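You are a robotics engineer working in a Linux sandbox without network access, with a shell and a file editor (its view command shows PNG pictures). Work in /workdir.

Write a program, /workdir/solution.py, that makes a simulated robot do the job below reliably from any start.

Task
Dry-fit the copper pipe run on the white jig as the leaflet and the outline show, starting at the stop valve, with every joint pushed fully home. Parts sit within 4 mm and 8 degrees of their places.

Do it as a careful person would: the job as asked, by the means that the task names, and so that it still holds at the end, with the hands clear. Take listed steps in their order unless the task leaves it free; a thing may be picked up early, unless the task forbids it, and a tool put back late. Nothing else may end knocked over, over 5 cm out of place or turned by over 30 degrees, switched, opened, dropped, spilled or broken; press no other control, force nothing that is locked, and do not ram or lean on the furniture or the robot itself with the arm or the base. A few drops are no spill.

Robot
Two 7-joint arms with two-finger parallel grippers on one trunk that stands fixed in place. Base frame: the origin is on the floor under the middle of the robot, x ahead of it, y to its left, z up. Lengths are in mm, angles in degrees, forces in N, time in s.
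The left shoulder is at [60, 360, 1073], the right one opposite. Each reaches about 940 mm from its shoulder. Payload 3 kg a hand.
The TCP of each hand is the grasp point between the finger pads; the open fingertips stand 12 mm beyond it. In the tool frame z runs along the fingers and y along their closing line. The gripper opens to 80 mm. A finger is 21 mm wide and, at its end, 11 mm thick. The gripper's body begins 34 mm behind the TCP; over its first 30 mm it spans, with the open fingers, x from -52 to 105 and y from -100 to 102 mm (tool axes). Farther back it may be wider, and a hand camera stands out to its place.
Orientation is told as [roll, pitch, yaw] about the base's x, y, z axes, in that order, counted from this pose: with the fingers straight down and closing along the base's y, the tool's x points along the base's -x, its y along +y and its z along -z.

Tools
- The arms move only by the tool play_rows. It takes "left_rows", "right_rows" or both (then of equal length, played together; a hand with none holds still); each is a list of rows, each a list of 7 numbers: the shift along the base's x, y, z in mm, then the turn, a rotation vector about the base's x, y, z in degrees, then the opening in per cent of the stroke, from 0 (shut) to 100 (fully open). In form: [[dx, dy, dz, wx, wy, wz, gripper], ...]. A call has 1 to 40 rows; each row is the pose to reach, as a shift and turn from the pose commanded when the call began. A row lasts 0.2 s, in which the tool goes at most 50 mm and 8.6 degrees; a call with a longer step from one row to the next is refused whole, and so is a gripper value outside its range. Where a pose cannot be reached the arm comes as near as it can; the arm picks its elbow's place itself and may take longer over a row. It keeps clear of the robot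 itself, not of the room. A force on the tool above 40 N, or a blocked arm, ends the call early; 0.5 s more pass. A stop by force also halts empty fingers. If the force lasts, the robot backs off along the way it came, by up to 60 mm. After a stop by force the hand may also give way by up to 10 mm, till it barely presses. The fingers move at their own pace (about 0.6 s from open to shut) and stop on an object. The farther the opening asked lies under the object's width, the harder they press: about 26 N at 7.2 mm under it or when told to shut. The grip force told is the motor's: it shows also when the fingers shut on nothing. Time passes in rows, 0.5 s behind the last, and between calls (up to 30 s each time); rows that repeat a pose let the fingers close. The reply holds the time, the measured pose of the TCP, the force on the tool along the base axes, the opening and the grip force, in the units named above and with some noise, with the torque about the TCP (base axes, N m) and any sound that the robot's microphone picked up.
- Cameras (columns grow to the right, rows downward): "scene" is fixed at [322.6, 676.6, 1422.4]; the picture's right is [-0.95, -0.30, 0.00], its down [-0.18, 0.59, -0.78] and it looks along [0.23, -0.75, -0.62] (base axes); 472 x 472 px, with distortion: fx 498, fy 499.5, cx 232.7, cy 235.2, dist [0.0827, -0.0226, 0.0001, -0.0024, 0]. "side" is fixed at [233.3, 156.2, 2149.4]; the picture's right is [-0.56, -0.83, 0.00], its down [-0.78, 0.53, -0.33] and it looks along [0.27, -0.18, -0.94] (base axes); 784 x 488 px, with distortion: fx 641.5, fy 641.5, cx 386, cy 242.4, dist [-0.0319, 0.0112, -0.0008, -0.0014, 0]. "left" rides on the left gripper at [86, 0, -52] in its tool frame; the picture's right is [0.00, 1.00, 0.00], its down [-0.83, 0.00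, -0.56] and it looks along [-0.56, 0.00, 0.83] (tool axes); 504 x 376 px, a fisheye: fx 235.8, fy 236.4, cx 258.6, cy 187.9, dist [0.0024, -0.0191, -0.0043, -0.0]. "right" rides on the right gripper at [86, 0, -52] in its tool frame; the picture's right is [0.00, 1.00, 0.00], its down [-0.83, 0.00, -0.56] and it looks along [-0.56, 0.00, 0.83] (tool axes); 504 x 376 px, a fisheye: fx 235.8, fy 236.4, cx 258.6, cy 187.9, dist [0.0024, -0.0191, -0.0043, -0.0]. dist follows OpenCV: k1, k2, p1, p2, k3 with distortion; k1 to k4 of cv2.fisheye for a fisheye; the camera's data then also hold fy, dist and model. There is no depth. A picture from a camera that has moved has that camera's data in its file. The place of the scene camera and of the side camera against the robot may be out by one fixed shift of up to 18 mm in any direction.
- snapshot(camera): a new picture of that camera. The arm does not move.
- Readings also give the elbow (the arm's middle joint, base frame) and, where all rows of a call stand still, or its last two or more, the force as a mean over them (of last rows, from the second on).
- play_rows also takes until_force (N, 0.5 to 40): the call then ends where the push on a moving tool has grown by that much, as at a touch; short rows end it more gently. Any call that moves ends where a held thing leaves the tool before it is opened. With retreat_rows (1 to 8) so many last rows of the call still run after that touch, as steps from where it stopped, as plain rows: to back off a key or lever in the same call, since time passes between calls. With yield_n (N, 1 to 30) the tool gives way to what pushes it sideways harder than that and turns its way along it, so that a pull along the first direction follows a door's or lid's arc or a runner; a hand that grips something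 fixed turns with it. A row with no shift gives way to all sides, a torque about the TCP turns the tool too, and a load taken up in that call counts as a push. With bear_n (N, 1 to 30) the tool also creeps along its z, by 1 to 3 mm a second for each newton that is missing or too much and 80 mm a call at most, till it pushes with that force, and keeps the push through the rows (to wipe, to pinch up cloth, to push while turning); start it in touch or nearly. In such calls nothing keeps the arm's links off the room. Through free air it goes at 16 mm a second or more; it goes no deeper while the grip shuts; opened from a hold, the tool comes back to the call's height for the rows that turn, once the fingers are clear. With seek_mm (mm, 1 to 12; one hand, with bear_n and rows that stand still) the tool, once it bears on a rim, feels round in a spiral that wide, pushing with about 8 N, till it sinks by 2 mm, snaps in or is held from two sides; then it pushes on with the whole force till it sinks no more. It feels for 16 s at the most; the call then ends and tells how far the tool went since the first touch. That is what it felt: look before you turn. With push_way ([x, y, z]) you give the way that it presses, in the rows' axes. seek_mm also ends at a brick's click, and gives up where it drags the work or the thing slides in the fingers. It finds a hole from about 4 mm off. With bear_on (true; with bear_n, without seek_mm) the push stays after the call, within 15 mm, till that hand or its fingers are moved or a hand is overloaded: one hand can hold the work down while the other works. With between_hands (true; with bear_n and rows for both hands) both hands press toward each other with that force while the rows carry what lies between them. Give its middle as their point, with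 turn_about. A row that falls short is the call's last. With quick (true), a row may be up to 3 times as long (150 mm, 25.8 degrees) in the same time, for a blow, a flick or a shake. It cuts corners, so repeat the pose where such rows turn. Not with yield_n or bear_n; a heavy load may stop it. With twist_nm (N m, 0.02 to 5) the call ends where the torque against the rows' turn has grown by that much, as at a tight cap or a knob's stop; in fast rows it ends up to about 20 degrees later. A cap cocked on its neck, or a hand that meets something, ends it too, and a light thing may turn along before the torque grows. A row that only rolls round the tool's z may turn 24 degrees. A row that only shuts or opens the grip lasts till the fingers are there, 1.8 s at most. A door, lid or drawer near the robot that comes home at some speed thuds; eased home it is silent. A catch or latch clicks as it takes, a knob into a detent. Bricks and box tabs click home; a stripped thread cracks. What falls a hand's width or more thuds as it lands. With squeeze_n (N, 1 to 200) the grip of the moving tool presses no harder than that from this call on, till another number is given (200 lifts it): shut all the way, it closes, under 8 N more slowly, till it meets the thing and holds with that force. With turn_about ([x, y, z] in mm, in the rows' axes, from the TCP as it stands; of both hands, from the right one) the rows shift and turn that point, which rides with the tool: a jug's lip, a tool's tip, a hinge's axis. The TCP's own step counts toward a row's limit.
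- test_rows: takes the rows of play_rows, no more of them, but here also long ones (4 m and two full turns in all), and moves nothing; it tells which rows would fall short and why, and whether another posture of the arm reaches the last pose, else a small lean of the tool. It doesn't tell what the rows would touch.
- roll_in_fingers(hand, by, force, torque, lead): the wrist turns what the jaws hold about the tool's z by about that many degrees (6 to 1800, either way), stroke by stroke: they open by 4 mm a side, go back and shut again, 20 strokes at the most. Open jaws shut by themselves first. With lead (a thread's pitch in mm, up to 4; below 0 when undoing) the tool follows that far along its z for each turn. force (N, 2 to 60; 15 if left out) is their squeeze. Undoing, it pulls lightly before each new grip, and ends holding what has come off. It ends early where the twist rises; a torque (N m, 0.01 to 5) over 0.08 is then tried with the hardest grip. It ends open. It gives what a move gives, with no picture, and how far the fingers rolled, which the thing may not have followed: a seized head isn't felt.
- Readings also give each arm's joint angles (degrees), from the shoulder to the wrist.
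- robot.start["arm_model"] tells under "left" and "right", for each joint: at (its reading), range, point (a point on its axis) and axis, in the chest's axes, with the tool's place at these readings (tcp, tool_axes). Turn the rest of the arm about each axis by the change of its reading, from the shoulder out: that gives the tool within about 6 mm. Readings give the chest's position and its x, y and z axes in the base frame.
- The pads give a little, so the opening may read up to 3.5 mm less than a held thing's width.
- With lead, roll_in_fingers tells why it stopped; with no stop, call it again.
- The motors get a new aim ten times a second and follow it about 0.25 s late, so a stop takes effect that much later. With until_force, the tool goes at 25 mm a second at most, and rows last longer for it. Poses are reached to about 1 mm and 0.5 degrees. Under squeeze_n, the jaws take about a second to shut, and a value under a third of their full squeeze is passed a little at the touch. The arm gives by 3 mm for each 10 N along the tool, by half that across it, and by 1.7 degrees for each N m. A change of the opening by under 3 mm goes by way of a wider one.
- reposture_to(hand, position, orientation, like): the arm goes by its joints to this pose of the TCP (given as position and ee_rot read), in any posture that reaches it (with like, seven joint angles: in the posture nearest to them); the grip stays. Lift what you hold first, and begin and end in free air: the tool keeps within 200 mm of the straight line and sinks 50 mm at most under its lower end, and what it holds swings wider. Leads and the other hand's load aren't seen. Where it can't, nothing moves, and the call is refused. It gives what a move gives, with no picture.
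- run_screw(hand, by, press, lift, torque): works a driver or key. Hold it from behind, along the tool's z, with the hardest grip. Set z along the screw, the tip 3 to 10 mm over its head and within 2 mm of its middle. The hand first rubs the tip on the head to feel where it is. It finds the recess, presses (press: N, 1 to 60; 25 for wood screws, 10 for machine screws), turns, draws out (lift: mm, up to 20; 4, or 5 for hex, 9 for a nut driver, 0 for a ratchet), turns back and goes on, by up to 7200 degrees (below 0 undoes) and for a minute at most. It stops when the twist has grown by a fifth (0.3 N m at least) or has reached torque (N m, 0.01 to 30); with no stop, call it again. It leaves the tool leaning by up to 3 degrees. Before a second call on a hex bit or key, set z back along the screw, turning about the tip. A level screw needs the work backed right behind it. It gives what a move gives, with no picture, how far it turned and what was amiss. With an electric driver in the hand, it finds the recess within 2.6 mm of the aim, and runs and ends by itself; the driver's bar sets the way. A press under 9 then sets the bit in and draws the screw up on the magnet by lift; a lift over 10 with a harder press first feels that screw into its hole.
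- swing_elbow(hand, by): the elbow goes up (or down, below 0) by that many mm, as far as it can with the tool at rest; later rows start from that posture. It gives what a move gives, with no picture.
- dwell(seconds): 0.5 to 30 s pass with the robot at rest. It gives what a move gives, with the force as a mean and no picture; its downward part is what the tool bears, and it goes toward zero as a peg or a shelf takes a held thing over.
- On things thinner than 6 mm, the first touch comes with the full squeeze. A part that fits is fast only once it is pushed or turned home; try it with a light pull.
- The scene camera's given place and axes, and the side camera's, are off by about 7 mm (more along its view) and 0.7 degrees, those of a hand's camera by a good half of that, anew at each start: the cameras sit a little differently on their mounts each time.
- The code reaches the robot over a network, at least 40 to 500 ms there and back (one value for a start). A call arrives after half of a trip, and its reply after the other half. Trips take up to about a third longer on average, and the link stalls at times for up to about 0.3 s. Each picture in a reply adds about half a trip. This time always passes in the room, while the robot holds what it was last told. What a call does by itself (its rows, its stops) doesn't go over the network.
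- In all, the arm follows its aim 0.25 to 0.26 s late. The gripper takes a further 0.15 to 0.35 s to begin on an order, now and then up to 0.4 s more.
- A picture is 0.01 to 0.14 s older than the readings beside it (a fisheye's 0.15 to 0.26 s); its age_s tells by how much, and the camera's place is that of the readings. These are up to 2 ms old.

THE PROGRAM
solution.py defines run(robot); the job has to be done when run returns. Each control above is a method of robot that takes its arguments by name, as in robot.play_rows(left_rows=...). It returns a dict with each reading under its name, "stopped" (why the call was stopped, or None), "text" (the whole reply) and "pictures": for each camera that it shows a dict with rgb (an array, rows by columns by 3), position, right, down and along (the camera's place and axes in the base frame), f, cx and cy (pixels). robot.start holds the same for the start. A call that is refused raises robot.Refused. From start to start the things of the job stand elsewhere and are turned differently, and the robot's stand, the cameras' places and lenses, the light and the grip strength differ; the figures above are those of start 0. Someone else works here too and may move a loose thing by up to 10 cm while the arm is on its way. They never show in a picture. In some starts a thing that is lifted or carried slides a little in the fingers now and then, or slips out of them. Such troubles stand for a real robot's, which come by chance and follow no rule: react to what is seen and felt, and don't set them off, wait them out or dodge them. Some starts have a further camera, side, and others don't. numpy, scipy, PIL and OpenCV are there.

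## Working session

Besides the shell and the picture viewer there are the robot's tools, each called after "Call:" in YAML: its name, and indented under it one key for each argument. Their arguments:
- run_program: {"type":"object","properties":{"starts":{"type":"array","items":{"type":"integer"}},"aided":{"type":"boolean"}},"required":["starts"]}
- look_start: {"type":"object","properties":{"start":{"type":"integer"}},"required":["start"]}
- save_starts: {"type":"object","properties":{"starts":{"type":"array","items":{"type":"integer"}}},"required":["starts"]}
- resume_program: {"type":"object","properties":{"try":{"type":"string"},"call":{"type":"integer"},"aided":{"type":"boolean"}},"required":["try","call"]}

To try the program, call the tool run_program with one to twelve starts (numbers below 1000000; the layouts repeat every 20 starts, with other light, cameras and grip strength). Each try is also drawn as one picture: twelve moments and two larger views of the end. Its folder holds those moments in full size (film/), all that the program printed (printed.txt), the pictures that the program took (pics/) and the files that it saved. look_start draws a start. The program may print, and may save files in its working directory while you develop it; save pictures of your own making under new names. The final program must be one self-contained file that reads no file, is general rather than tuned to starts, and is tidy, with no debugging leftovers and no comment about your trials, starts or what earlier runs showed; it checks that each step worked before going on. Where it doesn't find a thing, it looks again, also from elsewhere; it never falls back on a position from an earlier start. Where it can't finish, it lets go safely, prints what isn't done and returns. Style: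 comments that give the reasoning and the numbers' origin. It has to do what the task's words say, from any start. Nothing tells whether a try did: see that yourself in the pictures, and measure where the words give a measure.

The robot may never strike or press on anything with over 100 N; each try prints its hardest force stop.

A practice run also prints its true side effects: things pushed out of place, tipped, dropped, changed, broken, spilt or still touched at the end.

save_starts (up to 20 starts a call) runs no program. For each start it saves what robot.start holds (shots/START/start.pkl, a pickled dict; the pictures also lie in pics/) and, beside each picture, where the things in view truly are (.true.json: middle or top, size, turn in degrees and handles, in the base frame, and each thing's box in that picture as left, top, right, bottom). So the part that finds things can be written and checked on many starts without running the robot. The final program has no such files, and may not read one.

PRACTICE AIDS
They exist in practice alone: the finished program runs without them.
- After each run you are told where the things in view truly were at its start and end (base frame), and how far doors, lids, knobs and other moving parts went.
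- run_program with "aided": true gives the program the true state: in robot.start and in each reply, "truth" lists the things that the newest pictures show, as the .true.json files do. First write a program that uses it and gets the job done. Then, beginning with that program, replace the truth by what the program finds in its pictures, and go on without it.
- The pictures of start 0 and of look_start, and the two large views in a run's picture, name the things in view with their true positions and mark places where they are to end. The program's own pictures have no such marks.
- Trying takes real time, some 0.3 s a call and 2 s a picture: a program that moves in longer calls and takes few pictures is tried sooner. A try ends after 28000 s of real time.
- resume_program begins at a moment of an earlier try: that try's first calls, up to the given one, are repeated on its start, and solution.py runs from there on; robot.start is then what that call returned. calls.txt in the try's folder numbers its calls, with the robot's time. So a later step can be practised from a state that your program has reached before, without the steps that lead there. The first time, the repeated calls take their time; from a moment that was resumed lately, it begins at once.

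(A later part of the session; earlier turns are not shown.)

```bash
cd /workdir && cat src/h_job.py
```

```text
# ------------------------------------------------------------------ feeling for a joint

class Aim:
    """What is believed about where a joint's middle is, across the way of pushing and upward.

    The pictures and the grasp give it to about 0.5 mm, now and then to 1.3 mm. A joint takes
    an end that is within 0.7 mm, so an end that meets the rim rules out a disc of that size.
    """
    places = np.array(list(itertools.product(np.arange(-3, 3.1, .25), repeat=2)))
    catches = np.exp(-2 * norm(places[:, None] - places, axis=2) ** 2)

    def __init__(self, doubt=.5):
        off = norm(self.places - (0, -.2), axis=1) / doubt  # too low is harmless: the jig holds it up
        self.belief = np.exp(-.5 * off ** 2) + .04 * np.exp(-.5 * (off / 2.6) ** 2)

    def best(self):
        return self.places[(self.catches @ self.belief).argmax()]

    def rule_out(self, aimed, met):
        self.belief *= np.clip((norm(self.places - met, axis=1) - .45) / .4, .05, 1)
        self.belief *= np.clip(norm(self.places - aimed, axis=1) / .6, .5, 1)

    def loosen(self):
        """After new pictures, what was felt before counts only half."""
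        self.belief **= .5


# ------------------------------------------------------------------ the job

CARRY = 62      # the TCP's height over the jig on the way: the load just clears the other parts
RELAY = (-90, -113)     # the middle of the jig's largest free area, which both arms reach
TABLE_HEIGHT = 740      # only a first guess: the calibration measures the jig's height
# Views of the outline: target x and y, the hand's yaw, pitch and roll, distance. Turns show how
# a camera sits sideways, leans how far back it sits, targets far apart how the jig is turned.
CALIBRATION = [(-30, -100, 0, 20, 0, 260), (0, -210, 0, 0, 0, 190), (-50, -215, -45, 25, 0, 175),
               (-20, -110, -75, 15, 0, 200), (60, -110, 0, 20, 20, 175), (-70, -10, 0, 20, -20, 175),
               (20, 0, 45, 10, 0, 190), (-40, -30, 100, 20, 0, 200), (-40, -200, 90, 10, 0, 190)]
# Pushing on a branch shoves the line that it comes from sideways, by the 3 mm of play in the
# saddles. So these pipes are set straight again before these steps, and at the end.
STRAIGHTEN = {10: [4], 12: [4], 14: [10, 6], "end": [6, 4]}


def persist(action, attempts=3):
    """Call action with the number of the attempt till it goes well."""
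    for attempt in range(attempts - 1):
        with suppress(Trouble):
            return action(attempt)
    return action(attempts - 1)


class Fitter:
    def __init__(self, robot):
        self.robot = robot
        self.arms = [Arm(robot, side) for side in ("right", "left")]
        self.arm = None         # the one at work; the other one waits aside
        self.site = None
        self.held = None        # the part in the hand
        self.grasp = None       # the tool's pose in that part's frame
        self.width = 0          # that part's width between the pads
        self.seated = set()     # the steps that were seen to be done
        self.focus = None       # where the part in question was last seen

    # ---- getting about

    def turning_place(self, point):
        """A place near the point where the hand has room, and reach, to turn and lean any way."""
        out = (self.site.inland(point) - self.arm.shoulder) * (1, 1, 0)
        return self.site.inland(self.site.inland(point) - unit(out) * max(0, norm(out) - 660))

    def travel(self, T):
        """To T by way of the carrying height; large turns are made where there is room."""
        arm, site = self.arm, self.site
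        start, floor = arm.aim, site.jig[2, 3] + CARRY
        a, b = (np.r_[S[:2, 3], max(S[2, 3], floor)] for S in (start, T))
        turn = wrap(tool_yaw(T) - tool_yaw(start))
        # of the two ways round, take the one that stays within the last joint's range
        needed = (arm.wrist(T)[1] - arm.wrist(start)[1]
                  + heading(b - arm.shoulder) - heading(a - arm.shoulder))
        turn += 360 * round((needed - turn) / 360)
        stations = [(b, T, turn)]
        if abs(turn) > 12 or norm(b - a) > 130:
            # a load stays level on the way; an empty hand turns upright
            first, last = (S if self.held else tool_pose(a, tool_yaw(S)) for S in (start, T))
            stations = [(self.turning_place(a), first, 0), (self.turning_place(b), last, turn), (b, T, 0)]
        try:
            if a[2] - start[2, 3] > 2:
                arm.move(shifted(start, a - start[:3, 3]), still=0)
            for point, axes, spin in stations:
                station = shifted(axes, point - axes[:3, 3])
                if norm(point - arm.aim[:3, 3]) > 2 or norm(turn_between(arm.aim, station)) > 1:
                    arm.sweep(station, spin)
            if b[2] - T[2, 3] > 2:
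                arm.move(T)
        except Trouble:
            if self.holding() or not self.held:     # a load that slips out says nothing about T
                site.misses.append((T, 70))
            raise

    def park(self):
        """Bring the arm at work back in front of its shoulder, out of the other one's way."""
        if self.arm:
            arm, top = self.arm, self.site.jig[2, 3]
            self.travel(tool_pose((*self.turning_place(arm.aim[:3, 3])[:2], top + 200)))
            # The left arm steps outward. The right one has the wall there, so it rises till
            # the other's wrist passes under it.
            front = arm.shoulder + (330, 0, 0)
            x, y, _ = front + (0, 200, 0) if arm.outward > 0 else self.site.inland(front)
            arm.sweep(tool_pose((x, y, top + 280)))
            if arm.outward < 0:
                arm.sweep(tool_pose((x, y, top + 580)))
            self.arm = None

    def use(self, arm):
        if arm is not self.arm:
            self.park()
            self.arm, (x, y, _) = arm, self.site.inland(arm.aim[:3, 3] + (60, 0, 0))
            arm.sweep(tool_pose((x, y, self.site.jig[2, 3] + 280)))

    def viewpoint(self, arm, points, way, distance):
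        """Cost and tool pose for a picture of all the points, from about the direction way."""
        site, target = self.site, (points.min(0) + points.max(0)) / 2
        obstacles, options = site.obstacles(), []
        inward = unit((site.inland(arm.shoulder + (400, 0, 0)) - target) * (1, 1, 0))
        if self.held:   # the hand must lean aside for the camera to see past its load
            rolls, load = (0, 25, -25), unit(carry(inv(self.grasp @ CAMERA), self.held.kind.cloud))
        else:
            rolls, load = (0,), -UP[None]
        for give in (0, .2, .4, .7, 1):
            eye = target + distance * unit(way + give * inward)
            for yaw, pitch, roll in itertools.product(range(-180, 180, 30), (0, 15, 30, -15), rolls):
                T = tool_pose(eye, yaw, pitch, roll) @ inv(CAMERA)
                rays = unit((points - eye) @ T[:3, :3])
                # the picture is free from 11 degrees behind the camera to 52 toward the fingers
                ahead = np.degrees(np.arctan2(-rays[:, 0], rays[:, 2]))
                if (-11 < ahead.min() and ahead.max() < 52 and abs(rays[:, 1]).max() < .76
                        and (rays @ load.T).max() < .997 and T[2, 3] > site.jig[2, 3] + CARRY - 5):
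                    options.append((plus(site.cost(arm, T, [self.width if self.held else 80], obstacles), 8 * give,
                                         (abs(pitch) + abs(roll)) / 40,
                                         abs(wrap(yaw - tool_yaw(arm.aim))) / 60), T))
            if give and cheapest(options):
                return cheapest(options)

    def look_at(self, points, way, distance):
        """A picture of the points, by the arm at work unless the other is much better placed."""
        options = [(found[0] + 4 * (arm is not self.arm), arm, found[1])
                   for arm in ([self.arm] if self.held else self.arms)
                   if (found := self.viewpoint(arm, points, way, distance))]
        if not options:
            raise Trouble("no camera gets a view of the place")
        _, arm, T = cheapest(options)
        self.use(arm)
        if not self.held:
            arm.opening = 80    # the fingers leave the picture on the way
        self.travel(T)
        return arm.look(self.site.kit())

    def look_over(self, spot, way=UP):
        """Take stock of the loose parts round that spot."""
        spot = np.r_[spot[:2], self.site.jig[2, 3]]
        ring = spot + 130 * np.array([(1, 0, 0), (-1, 0, 0), (0, 1, 0), (0, -1, 0)])
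        self.take_stock(self.look_at(ring, way, 290), spot)

    # ---- surveying

    def survey_jig(self, attempt):
        """Find the jig, and calibrate both hand cameras on its outline."""
        height, left = TABLE_HEIGHT + TABLE_TO_JIG, self.arms[1]
        score, jig = max((find_jig(View(data), height) for data in self.robot.start["pictures"].values()),
                         key=lambda found: found[0])
        if attempt:
            score = 0
            self.park()
        for y in (100, 250, -30):
            if score < .25:     # look again, from over the table; no wall is near the left arm
                left.sweep(tool_pose((480 + 50 * attempt, y, height + 320)))
                score, jig = find_jig(left.look(), height)
        if score < .25:
            raise Trouble("the jig isn't in sight")
        self.site, self.arm = Site(jig), left
        shots, colours = [], ([], [])
        for k, arm in enumerate(self.arms):
            self.use(arm)
            for x, y, yaw, pitch, roll, distance in CALIBRATION:
                T = tool_pose(carry(self.site.jig, (x, y, 0)), -arm.outward * yaw, pitch, roll)
                T = T @ pose(-distance * LOOKS_ALONG) @ inv(CAMERA)
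                for _ in range(5):
                    if arm.strain(T) is None:
                        T = shifted(T, 30 * unit((arm.shoulder - T[:3, 3]) * (1, 1, .3)))
                if arm.strain(T) is not None:
                    with suppress(Trouble):     # a picture from short of that pose serves as well
                        self.travel(T)
                view = arm.look()
                if not shots and (closer := find_jig(view, height))[0] > .25:
                    self.site = Site(closer[1])
                if found := locate(view, self.site.jig):
                    shots.append((k, view.reported, *found))
                    colour, seen = view.plan(view.data["rgb"], self.site.jig @ pose((*RELAY, 0)), 50, 4)
                    colours[k].append(colour[seen].astype(float))
            if len(colours[k]) < 4:
                raise Trouble("the outline doesn't match the pictures")
        jig, mounts = calibrate(self.site.jig, shots)
        self.site = Site(jig)
        for arm, mount, colour in zip(self.arms, mounts, map(np.vstack, colours)):
            colour = colour[(colour.max(1) < 250) & (colour.min(1) > 60)]
            arm.mount, arm.white = mount, np.median(colour / colour[:, 1:2], 0)

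    def survey_table(self, attempt):
        """Find the kit board with its parts, the wall at the table's end and the leaflet."""
        site = self.site
        table = site.jig @ pose((0, 0, -TABLE_TO_JIG))
        self.use(self.arms[0])
        target, leaflet = carry(table, (-20, PLATE[0][1] - 60 * attempt, 0)), []
        for height in (330, 290):   # first from the jig's end, then from over the board
            self.travel(tool_pose(site.inland(target + (-40, 0, height)), 0, 12) @ inv(CAMERA))
            view = self.arm.look()
            board, size, wall = find_board(view, table)
            leaflet += find_leaflet(view, table)
            # the first view shows more of the leaflet's foot, the second its end
            ends = [found.end for found in leaflet]
            target, site.walls = board[:3, 3], [wall, *(found._replace(end=max(ends)) for found in leaflet[:1])]
        site.boards[1:] = [(board, -size / 2, size / 2)]
        view.board = site.kit()
        view.maps.clear()
        self.take_stock(view, target)
        site.add_rails()

    def take_stock(self, view, centre, half=200):
        """Replace what is known of the loose parts round centre by what the view shows."""
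        site = self.site
        frame = level(*centre[:2], site.jig[2, 3] + AXIS)
        shown = [p for p in site.loose if abs(p.middle() - centre)[:2].max() < half - 40
                 and view.within(view.project(p.points())).all()]
        site.loose = [p for p in site.loose if p not in shown]
        known = [*site.placed.values(), *site.loose]
        hidden = site.valve + [piece for p in known for piece in p.pieces()]
        missing = Counter(step.kind for step in STEPS.values()) - Counter(p.kind for p in known)

        def rate(part):
            for _ in range(2):
                part.T, quality = fit(part.kind, part.T, [view], hidden, levelled(part.T),
                                      lying(part.kind, .5), 5)
            doubts = on_end(part.T) + sum(g.kind is part.kind and norm(g.middle() - part.middle()) < 20
                                          for g in site.ghosts)
            return quality * filling(view, part.kind, part.T) ** .5 - .08 * doubts

        # Most parts lie where they were, and an earlier close look is better than this one.
        found = []
        for part in shown:
            again = Part(part.kind, part.T)
            quality = rate(again)
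            if abs(again.points() - part.points()).max() < 4:
                found.append((quality + .12, part))
        for kind, count in missing.items():
            for x, y, yaw in candidates(view, kind, frame, half, hidden, count + 4):
                # follow the line of sight to the height at which it would lie there
                point, eye = carry(frame, (x, y, 0)), view.place[:3, 3]
                point += (point - eye) * (site.ground(point) + kind.rest - point[2]) / (point - eye)[2]
                poses = [site.lay(kind, point[:2], yaw + extra) for extra in (0, 90, 180, 270)]
                for T in poses + site.stand(kind, point[:2]) if kind.is_small else poses[:1]:
                    part = Part(kind, T)
                    found.append((rate(part), part))
        # Best first, with a bonus for size: an elbow's shape is also found within a tee.
        taken = []
        for quality, part in sorted(found, key=lambda f: -f[0] - len(f[1].kind.cloud) ** .5 / 200):
            core = carry(part.T, part.kind.cloud[::7] * .7 + part.kind.middle * .3)
            if quality > .4 and missing[part.kind] and all(
                    norm(core[:, None] - other, axis=2).min() > 4 for other in taken):
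                missing[part.kind] -= 1
                taken.append(core)
                site.loose.append(part)

    def search(self, kind):
        """Look over the table till a loose part of that kind is known."""
        site = self.site
        spots = [site.boards[1][0][:3, 3]]
        spots += [carry(site.jig, (x, y, 0)) for x, y in
                  ((-20, -150), (0, 80), (60, -330), (-80, -560), (90, -560), (-200, -200), (0, 300))]
< truncated lines 278-487 >
...          for T in [tool_pose(xyz, yaw, pitch) @ pose((0, 0, -3.4))])
                    for xyz, pitch in places]
            if len(best) == 2 and all(best):
                options.append((best[0][0] + best[1][0], arm, best[0][1], best[1][1]))
        if not options:
            raise Trouble(f"the fingers don't get round the standing {kind.name}")
        _, arm, take, leave = cheapest(options)
        self.use(arm)
        self.travel(take @ pose((0, 0, -55)))
        self.take(part, take, width)
        arm.move(shifted(arm.aim, 20 * UP), pace=8, still=0)
        self.lay_down(leave)

    def put_aside(self):
        """Empty the hand, onto the jig's free area."""
        if self.holding():
            site, part = self.site, self.held
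            grasp, obstacles = Grasp(self.grasp, self.width, 0, False), site.obstacles()
            places = [stance(site, self.arm, part.kind, T, grasp, obstacles) for T in self.free_spots(part)]
            if any(places):
                return self.lay_down(cheapest(filter(None, places))[1])
            # It has swung too far in the fingers to be laid flat: set it down as it hangs.
            tool = tool_pose(carry(site.jig, (*RELAY, AXIS + 5)), tool_yaw(self.arm.aim))
            self.lay_down(tool)
        elif self.held:
            self.focus, self.held = self.arm.tool[:3, 3], None  # it has fallen about here

    # ---- joining

    def insert(self, number):
        """Bring the held part in front of its joint, feel for the joint and push the part in."""
        site, part, aim = self.site, self.held, Aim()
        for tries in (1, 3, 5, 7):
            if self.check_hold(shifted(self.entry(number), 35 * UP), suspect=tries > 3):
                aim = Aim(doubt=.9)
            if self.enter(number, aim, tries):
                return self.let_go(number)
            self.arm.move(shifted(self.arm.aim, 35 * UP), pace=10, still=0)
            if STEPS[number].joins in site.placed:      # pushes on its rim may have shifted it
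                self.inspect(STEPS[number].joins)
            aim.loosen()
        raise Trouble(f"the {part.kind.name} didn't find its joint")

    def entry(self, number):
        """The tool pose with the held part just short of its joint."""
        site, kind = self.site, self.held.kind
        found = approach(site, self.arm, number, self.grasp, self.width, site.obstacles(), slack=1.5)
        if not found:
            raise Trouble(f"as it sits in the fingers, the {kind.name} can't be brought home")
        return shifted(found[1], -site.way(number) * (kind.depth + START_GAP))

    def enter(self, number, aim, tries):
        """Try that many places for the joint, and push home at the first that takes the end."""
        arm, kind, site = self.arm, self.held.kind, self.site
        start, way = self.entry(number), site.way(number)
        axes = np.array([way, np.cross(UP, way), UP])
        nose = carry(inv(start), site.goal(number)[:3, 3] + way * (kind.nose - kind.depth - START_GAP))
        saddle = site.saddle(number)

        def aimed(place):
            """The tool's pose with the nose at that place. A pipe swings about its saddle for it."""
            T = shifted(start, place @ axes[1:])
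            if saddle is None:
                return T
            tip = carry(T, nose)
            ahead, aside, _ = axes @ (tip - saddle)
            swing = heading((ahead + START_GAP, aside - np.clip(aside, -PLAY, PLAY)))
            return pose(tip, swing * UP) @ pose(-tip) @ T

        arm.move(shifted(start, 40 * UP), still=0)
        arm.settle(shifted(aimed(aim.best() * (1, 0)), 18 * UP), nose, .5)
        if arm.feel(-17.5 * UP, 5, pace=1.5):
            early = arm.tool[2, 3] - start[2, 3]
            note("touched", early)
            if early > 3:
                return False
            start = shifted(start, (early + .5) * UP)   # saddle and jig are a sure measure of height

        def progress():     # along the way, across it and upward, from where the ends meet
            return axes @ (carry(arm.tool, nose) - carry(start, nose)) - (START_GAP, 0, 0)

        def push(depth, force):
            """Push on to that depth, easing off sideways at each stop, as long as that gains ground."""
            reached = max(progress()[0], 0)
            while arm.feel(way * (depth - progress()[0]), force) and progress()[0] > reached + .7:
                reached = progress()[0]
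                arm.play([arm.aim])
                sideways = (axes @ (arm.force - rest))[1:] @ axes[1:]
                note("  stop", progress(), axes @ (arm.force - rest))
                if norm(sideways) > 2:      # the arm gives by 0.15 to 0.3 mm for each N
                    arm.play([shifted(arm.aim, .15 * sideways)], still=0)

        for _ in range(tries):
            place = aim.best()
            arm.settle(aimed(place), nose, .3, 2)
            if not self.holding():
                raise Trouble(f"the {kind.name} has left the fingers")
            rest = arm.force
            with suppress(Trouble):     # however a push ends, what counts is how far it got
                push(7, 5)
                if progress()[0] > 5:   # more than the run's play can give
                    swing = turn_between(aimed(place), start)
                    if norm(swing) > .5:    # back in line, which draws the fitting along
                        arm.play(arm.line(pose(saddle, swing) @ pose(-saddle) @ arm.aim, .5))
                        note("  straight", swing, progress(), axes @ (arm.force - rest))
                    push(kind.depth + 4, 8)
            if progress()[0] > 5:
                note("in", progress())
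                arm.relax(way)
                return True
            note("blocked", progress(), place)
            aim.rule_out(place, progress()[1:])
            arm.move(shifted(arm.aim, -way * (progress()[0] + START_GAP)), still=0)
        return False

    def inspect(self, number):
        """Look at a placed part and the fitting before it. Returns how far it stands from home.

        Once both ends of a pipe are in, only the distance of the fittings tells of its joints.
        """
        site, part, way = self.site, self.site.placed[number], self.site.way(number)
        before = next((n for n in upstream(number) if not STEPS[n].kind.is_pipe), None)
        pair = [site.placed[n] for n in (before, number) if n]
        view = self.look_at(np.vstack([p.points() for p in pair]), UP, 185)
        view.hand += [carry(self.arm.tool @ inv(self.grasp), p) for p in self.held.kind.pieces] if self.held else []
        spread, drawn = (5, 5, .3, .5, .5, 3), site.drawn(number)
        for other in pair[:-1]:
            T, quality = fit(other.kind, other.T, [view], site.others(other), other.T, spread, 4)
            if quality < .4:
                raise Trouble(f"the {other.kind.name} isn't seen in its place")
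            other.T = T
        home = shifted(drawn, way * (site.astray(before, drawn[:3, 3]) @ way))
        fits = [fit(part.kind, T, [view], site.others(part), T, spread, 4)
                for T in (shifted(home, -way * back) for back in (0, 6, 13))]
        T, quality = max(fits, key=lambda f: f[1] + .05 * (f is fits[0]))
        off = home[:3, 3] - T[:3, 3]
        gap = off @ way
        note("seen", number, quality, "gap", gap, inv(site.jig) @ pose(T[:3, 3] - drawn[:3, 3] + site.jig[:3, 3]) @ pose(turn=turn_between(drawn, T)))
        if (quality < .4 or not -4.5 < gap < part.kind.depth - 1 or norm(off - gap * way) > 6
                or norm(turn_between(drawn, T)) > 10):
            self.give_up(number)
            raise Trouble(f"the {part.kind.name} isn't in its joint")
        part.T = T
        return gap

    def give_up(self, number):
        """Count a placed part as loose again, unless others hang on it."""
        site = self.site
        if not any(STEPS[n].joins == number for n in site.placed):
            self.seated.discard(number)
            site.loose.append(site.placed.pop(number))
            self.focus = site.loose[-1].middle()

    def adjust(self, number, push=0):
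        """Grip a placed part, which brings it back onto the outline, and push it on by up to so far."""
        site, part, way = self.site, self.site.placed[number], self.site.way(number)
        kind, obstacles, drawn = part.kind, site.obstacles(but=part), site.drawn(number)
        T = shifted(drawn, way * (site.astray(number, drawn[:3, 3]) @ way))
        ahead = way * np.clip((drawn - T)[:3, 3] @ way, 0, push)
        # between its sockets, a pipe can be gripped anywhere
        more = [Grip(x, 0, 90, 22) for x in np.arange(31 - kind.nose, kind.nose - 30, 3) if kind.is_pipe]
        best = None
        for grasp, arm in itertools.product(sorted(grasps(kind, more), key=lambda g: g.cost), self.arms):
            if best and best[0] < grasp.cost + 1.5:
                break
            if not grasp.covers and (take := stance(site, arm, kind, T, grasp, obstacles, slack=.8)):
                cost = plus(grasp.cost, take[0], 3 * (arm is not self.arm),
                            abs(wrap(tool_yaw(take[1]) - tool_yaw(arm.aim))) / 180,
                            site.cost(arm, shifted(take[1], ahead), [grasp.width], obstacles, .8))
                best = cheapest([best or [None], (cost, arm, grasp.width, take[1])])
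        if not best:
            raise Trouble(f"the fingers don't get round the {kind.name}")
        _, arm, width, tool = best
        self.use(arm)
        arm.opening = width + SPARE
        self.travel(tool @ pose((0, 0, -45)))
        self.grip(tool, width, kind.name)
        if push:
            arm.feel(way * push, 10)
            arm.relax(way)
        part.T = shifted(T, way * ((arm.tool - tool)[:3, 3] @ way))
        arm.release(width + 7)

    # ---- the sequence

    def fit_part(self, number):
        """Bring one part from wherever it lies into its joint."""
        kind, site = STEPS[number].kind, self.site
        for _ in range(4):      # more than one round only if it is laid down for a new grip
            self.search(kind)
            part = min((p for p in site.loose if p.kind is kind),
                       key=lambda p: norm(p.middle() - carry(site.jig, (*RELAY, 0))))
            self.focus = part.middle()
            self.measure(part)
            if on_end(part.T):
                self.topple(part)
                self.look_over(self.focus)
                continue
            arm, grasp, tool, relay = self.plan(part, number)
            self.pick(part, number, arm, grasp, tool)
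            if relay is None:
                return self.insert(number)
            self.lay_down(relay)
        raise Trouble(f"no grip takes the {kind.name} to its place")

    def seat(self, number):
        """Push till the joint looks shut, or nearly so and a push gains nothing more."""
        gap = self.inspect(number)
        for _ in range(3):
            if gap < 1:
                return
            self.adjust(number, gap + 3)
            before, gap = gap, self.inspect(number)
            if before - .4 < gap < 2:
                return
        if gap > 4:     # a smaller gap is left to the pushes of later steps and the last check
            self.give_up(number)
            raise Trouble(f"the {STEPS[number].kind.name} won't go home")

    def do_step(self, number, again):
        """One step of the leaflet; again says that an earlier try at it went wrong."""
        site, joins = self.site, STEPS[number].joins
        if again:
            self.put_aside()
            self.look_over(self.focus)
        if number not in site.placed:
            for pipe in STRAIGHTEN.get(number, []):
                with suppress(Trouble):     # it only helps: the joint is looked for where it is
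                    self.adjust(pipe)
            if joins in site.placed and (again or number in STRAIGHTEN or joins != number - 1):
                if self.inspect(joins) > 3:
                    self.seat(line_end(joins) if line_end(joins) in site.placed else joins)
            self.fit_part(number)
        self.seat(number)

    def assemble(self):
        """Always work on the first step that isn't known to be done."""
        troubles, again = Counter(), False
        while waiting := [n for n in STEPS if n not in self.seated]:
            number = waiting[0]
            try:
                self.do_step(number, again)
                self.seated.add(number)
                again = False
            except Trouble as trouble:
                print(f"Step {number}: {trouble}.")
                troubles[number] += 1
                again = True
                if troubles[number] > 9:
                    raise

    def finish(self):
        """Later pushes can ease earlier joints and shift the run: check it all, and mend it.

        A line is pushed only a little farther than its gaps add up to, or it would shove the
        line that it comes from aside again.
        """
        site, fittings = self.site, [n for n, step in STEPS.items() if not step.kind.is_pipe]
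        jobs, gaps = dict.fromkeys(STRAIGHTEN["end"], 0), dict.fromkeys(fittings, np.inf)
        for _ in range(7):
            for number, push in jobs.items():
                with suppress(Trouble):     # the look that follows tells what is left to do
                    self.adjust(number, push)
            jobs, slack = {}, Counter()
            for n in fittings:
                with suppress(Trouble):
                    gaps[n] = np.inf
                    gaps[n] = self.inspect(n) if n in site.placed else np.inf
                if gaps[n] == np.inf:
                    continue
                if abs(site.astray(n, site.drawn(n)[:3, 3]) @ np.cross(UP, site.way(n))) > 1.8:
                    jobs[next(p for p in upstream(n) if STEPS[p].kind.is_pipe)] = 0
                if gaps[n] > .8:
                    slack[line_end(n)] += gaps[n]
            jobs.update({end: gap + 1.2 for end, gap in slack.items() if end in site.placed})
            if not jobs and max(gaps.values()) < np.inf:
                break
        self.seated -= {n for n in fittings if gaps[n] > 2 or norm(site.astray(n, site.drawn(n)[:3, 3])) > 4}

    def run(self):
        try:
            persist(self.survey_jig)
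            persist(self.survey_table)
            for _ in range(3):
                if len(self.seated) < len(STEPS):
                    self.assemble()
                    self.finish()
        except (Trouble, Lost) as trouble:
            print(f"Stopped: {trouble}.")
            with suppress(Trouble):
                self.put_aside()
        with suppress(Trouble):
            self.park()
        missing = [f"{n} ({step.kind.name})" for n, step in STEPS.items() if n not in self.seated]
        print("Not done: step " + ", ".join(missing) if missing else "The run is fitted and checked.")


def run(robot):
    Fitter(robot).run()
```

```bash
cd /workdir && sed -n 270,492p src/h_job.py
```

```text
                site.loose.append(part)

    def search(self, kind):
        """Look over the table till a loose part of that kind is known."""
        site = self.site
        spots = [site.boards[1][0][:3, 3]]
        spots += [carry(site.jig, (x, y, 0)) for x, y in
                  ((-20, -150), (0, 80), (60, -330), (-80, -560), (90, -560), (-200, -200), (0, 300))]
        for way, spot in itertools.product((UP, unit(UP + (0, .5, 0))), spots):
            if any(p.kind is kind for p in site.loose):
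                return
            with suppress(Trouble):     # some spots are out of reach
                self.look_over(spot, way)
        raise Lost(f"no {kind.name} is to be seen")

    def measure(self, part):
        """Two close pictures from opposite sides give a loose part's full pose.

        They are taken along a fitting, so that one of them looks into its mouth.
        """
        kind, site = part.kind, self.site
        for _ in range(2):
            side = levelled(part.T)[:3, int(kind.is_pipe)]
            if side @ ((self.arm.tool @ CAMERA)[:3, 3] - part.middle()) < 0:
                side = -side
            views = [self.look_at(part.points(1.2), unit(UP + sign * .55 * side), 160)
                     for sign in (1, -1)]
            found, quality = resting_pose(site, part, views)
            if found.kind is kind and quality < .5:
                site.ghosts.append(Part(kind, part.T))
                raise Trouble(f"the {kind.name} isn't where it was")
            part.kind, part.T = found.kind, found.T
            if found.kind is not kind:
                raise Trouble(f"what looked like a {kind.name} is a {found.kind.name}")
            if not kind.is_small or on_end(part.T) or abs(side @ part.T[:3, 0]) > .7:
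                break

    # ---- handling

    def plan(self, part, number, slack=0):
        """Arm, grasp, tool pose at the part, and where to lay it down if it needs a new grip."""
        site, kind = self.site, part.kind
        obstacles = site.obstacles(but=part)
        every = sorted(grasps(kind), key=lambda g: g.cost)
        joining = {}

        def direct(T, enough=0):
            """The best way to take the part from T straight to its joint."""
            best = None
            for (k, grasp), arm in itertools.product(enumerate(every), self.arms):
                if best and (grasp.cost > best[0] or best[0] < enough):
                    break
                if (k, arm) not in joining:
                    joining[k, arm] = not grasp.covers and approach(site, arm, number, grasp.tool,
                                                                    grasp.width, obstacles, min(slack, 1))
                if not joining[k, arm]:
                    continue
                cost = grasp.cost + joining[k, arm][0] + .5 * (arm is not self.arm)
                if (not best or cost < best[0]) and (take := stance(site, arm, kind, T, grasp, obstacles, slack)):
                    best = cheapest([best or [None], (cost + take[0], arm, grasp, take[1])])
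            return best

        best = direct(part.T)
        if best and (best[0] < 7 or part.relays):
            return *best[1:], None
        takes = sorted(((grasp.cost + take[0], arm, grasp, take[1]) for grasp in every for arm in self.arms
                        if (take := stance(site, arm, kind, part.T, grasp, obstacles, slack))), key=lambda t: t[0])
        options = []
        for spot in self.free_spots(part):
            for cost, arm, grasp, tool in takes[:12]:
                if leave := stance(site, arm, kind, spot, grasp, obstacles, slack):
                    if onward := direct(spot, enough=3):
                        options.append((.3 * (cost + leave[0]) + onward[0], arm, grasp, tool, leave[1]))
                    break
        relay = cheapest(options)
        if best and (not relay or best[0] < relay[0] + 3):
            return *best[1:], None
        if relay:
            return relay[1:]
        if slack < 2:   # in a tight spot the margins may shrink, as the fingers go down by feel
            return self.plan(part, number, slack + 1)
        raise Trouble(f"no grip takes the {kind.name} to its place")

    def free_spots(self, part):
        """Poses on the jig's free area in which the part could be laid down."""
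        for shift in ((0, 0), (0, 45), (0, -45)):
            xy = carry(self.site.jig, (*np.add(RELAY, shift), 0))[:2]
            if all(norm(p.middle()[:2] - xy) > p.kind.nose + part.kind.nose + 15
                   for p in self.site.loose if p is not part):
                return [self.site.lay(part.kind, xy, yaw) for yaw in range(0, 360, 45)]
        return []

    def grip(self, tool, width, name):
        """Bring the fingers down round something that wide, and shut them on it."""
        arm = self.arm
        arm.opening = min(width + SPARE, 80)
        arm.settle(tool @ pose((0, 0, -30)), within=.6, tries=2)
        blocked = arm.feel(tool[:3, 2] * 29, 7, pace=3)
        if not blocked:
            arm.settle(tool, within=.5, tries=2)
            arm.shut()
        # the pads give by up to 3.5 mm
        if blocked or not -4.5 < arm.width - width < 2.5:
            self.site.misses.append((tool, 2))
            found = "met something beside" if blocked else f"shut to {arm.width:.0f} mm on"
            arm.release(width + SPARE)
            raise Trouble(f"the fingers {found} the {name}")

    def take(self, part, tool, width):
        self.grip(tool, width, part.kind.name)
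        self.site.loose.remove(part)
        self.held, self.grasp, self.width = part, inv(part.T) @ tool, width

    def pick(self, part, number, arm, grasp, tool):
        kind, site = part.kind, self.site
        self.use(arm)
        arm.opening = 80
        self.travel(tool @ pose((0, 0, -55)))
        # a last look: it may have been moved in the meantime
        T, quality = fit(kind, part.T, [arm.look(site.kit())], site.others(part), part.T, (3, 3, .1, .1, .1, 3), 4)
        shift = T[:3, 3] - part.T[:3, 3]
        if quality < .45 or norm(shift) > 3:
            raise Trouble(f"the {kind.name} isn't where it was")
        part.T = shifted(part.T, shift / 2)
        self.take(part, shifted(tool, shift / 2), grasp.width)
        off, way = part.T[:3, 3] - site.goal(number)[:3, 3], site.way(number)
        if norm(off) < kind.depth + 4:      # left from an earlier try, it may be in the joint
            arm.feel(-way * (kind.depth + 5 + off @ way), 12)
        arm.move(shifted(arm.aim, 20 * UP), pace=8, still=0)

    def holding(self):
        """Whether there is still something between the pads."""
        return self.held is not None and self.arm.width > self.width - 6

    def check_hold(self, near, suspect):
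        """See how the part sits in the fingers, close to that pose but against a plain ground.

        Returns whether it has slid. Unless that is suspected already, the picture must clearly say so.
        """
        arm, part, site = self.arm, self.held, self.site
        kind, obstacles = part.kind, site.obstacles()
        tree = cKDTree(obstacles[:, :3])

        def clutter(T):
            eye, cloud = (T @ CAMERA)[:3, 3], carry(T @ inv(self.grasp), kind.cloud[::5])
            behind = eye + (cloud - eye) * np.arange(1.2, 3, .04)[:, None, None]
            return (tree.query(behind, distance_upper_bound=6)[0] < 6).any(0).mean()

        places = [shifted(near, (x, y, 10)) for x, y in itertools.product((0, -35, 35, -65), (0, -35, 35))]
        place = cheapest((plus(site.cost(arm, T, [self.width], obstacles + (0, 0, 0, 3)), 8 * clutter(T),
                               norm(T[:3, 3] - near[:3, 3]) / 80), T) for T in places)
        self.travel(place[1] if place else near)
        view = arm.look()
        if not self.holding():
            raise Trouble(f"the {kind.name} has left the fingers")
        part.T = arm.tool @ inv(self.grasp)
        others, rolls = site.others(part), not kind.is_round
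        # The pads fix it across the fingers; it can slide and swing between them.
        starts = [arm.tool @ pose((0, 0, slide), (0, swing, 0)) @ inv(self.grasp)
                  for slide, swing in ((0, 0), (0, -9), (0, 9), (7, 0))]
        spread = 4, .4, 4, 3 * rolls, 6, .5 if kind.is_pipe else 3
        fits = [fit(kind, T, [view], others, arm.tool, spread, 6) for T in starts]
        T, quality = max(fits, key=lambda f: f[1] + .05 * (f is fits[0]))
        # Only a shift across the line of sight is seen well enough to tell a slip by.
        before, after = (carry(S, kind.cloud) - view.place[:3, 3] for S in (part.T, T))
        moved = norm(np.cross(unit(before), after), axis=1).max()
        note("hold", quality, moved, inv(arm.tool) @ T @ self.grasp)
        if quality < .45:
            raise Trouble(f"the {kind.name} doesn't sit in the fingers as it was taken")
        close, fair = fit(kind, part.T, [view], others, arm.tool, (.7, .4, .4, .5 * rolls, .5, .5), 2)
        slid = moved > 2.5 and quality > fair + (-.03 if suspect else .08)
        note("fair", fair)
        if slid:
            print(f"The {kind.name} has slid by {moved:.0f} mm in the fingers.")
        T = fit(kind, T, [view], others, arm.tool, spread, 2)[0] if slid else close
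        note("tight", inv(arm.tool) @ T @ self.grasp)
        self.grasp = inv(T) @ arm.tool
        return slid

    def let_go(self, number=None):
        """Open the hand; number is the step whose joint the part is in."""
        part, self.held, arm = self.held, None, self.arm
        part.T = arm.tool @ inv(self.grasp)
        self.focus = part.middle()
        if number:
            self.site.placed[number] = part
            arm.open_to(self.width + 7)
            arm.move(shifted(arm.aim, -1.5 * self.site.way(number)), still=0)   # off the saddle
        else:
            self.site.loose.append(part)
        arm.release(self.width + 7)

    def lay_down(self, tool):
        """Lower the held part at that tool pose till it touches, and let go."""
        arm, part = self.arm, self.held
        self.travel(shifted(tool, 35 * UP))
        if not self.holding():
            raise Trouble(f"the {part.kind.name} has left the fingers")
        if not arm.feel(-25 * UP, 4, pace=3) and not arm.feel(-16 * UP, 3, pace=.8):
            raise Trouble(f"the {part.kind.name} found no ground")
        self.let_go()
        part.relays += 1

    def topple(self, part):
        """Lay a part that stands on end on its side, by turning the hand through 75 degrees.

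        The hand can lean 50 degrees away from its camera and 25 toward it. So leaning, the
        fingertips clear the ground if the pads' middle is 15.5 mm over it.
        """
        site, kind = self.site, part.kind
        obstacles, width = site.obstacles(but=part), min(2 * kind.cloud[:, 1].max(), 29)
        places = [(np.r_[xy, site.ground(np.r_[xy, 0]) + 15.5], pitch) for xy, pitch in
                  [(part.T[:2, 3], 50), *((T[:2, 3], -25) for T in self.free_spots(part)[:1])]]
        options = []
        for arm in self.arms:
            best = [cheapest((site.cost(arm, T, (width, width + SPARE), obstacles, .5), T)
                             for yaw in range(0, 360, 15)
                             for T in [tool_pose(xyz, yaw, pitch) @ pose((0, 0, -3.4))])
                    for xyz, pitch in places]
            if len(best) == 2 and all(best):
                options.append((best[0][0] + best[1][0], arm, best[0][1], best[1][1]))
        if not options:
            raise Trouble(f"the fingers don't get round the standing {kind.name}")
```

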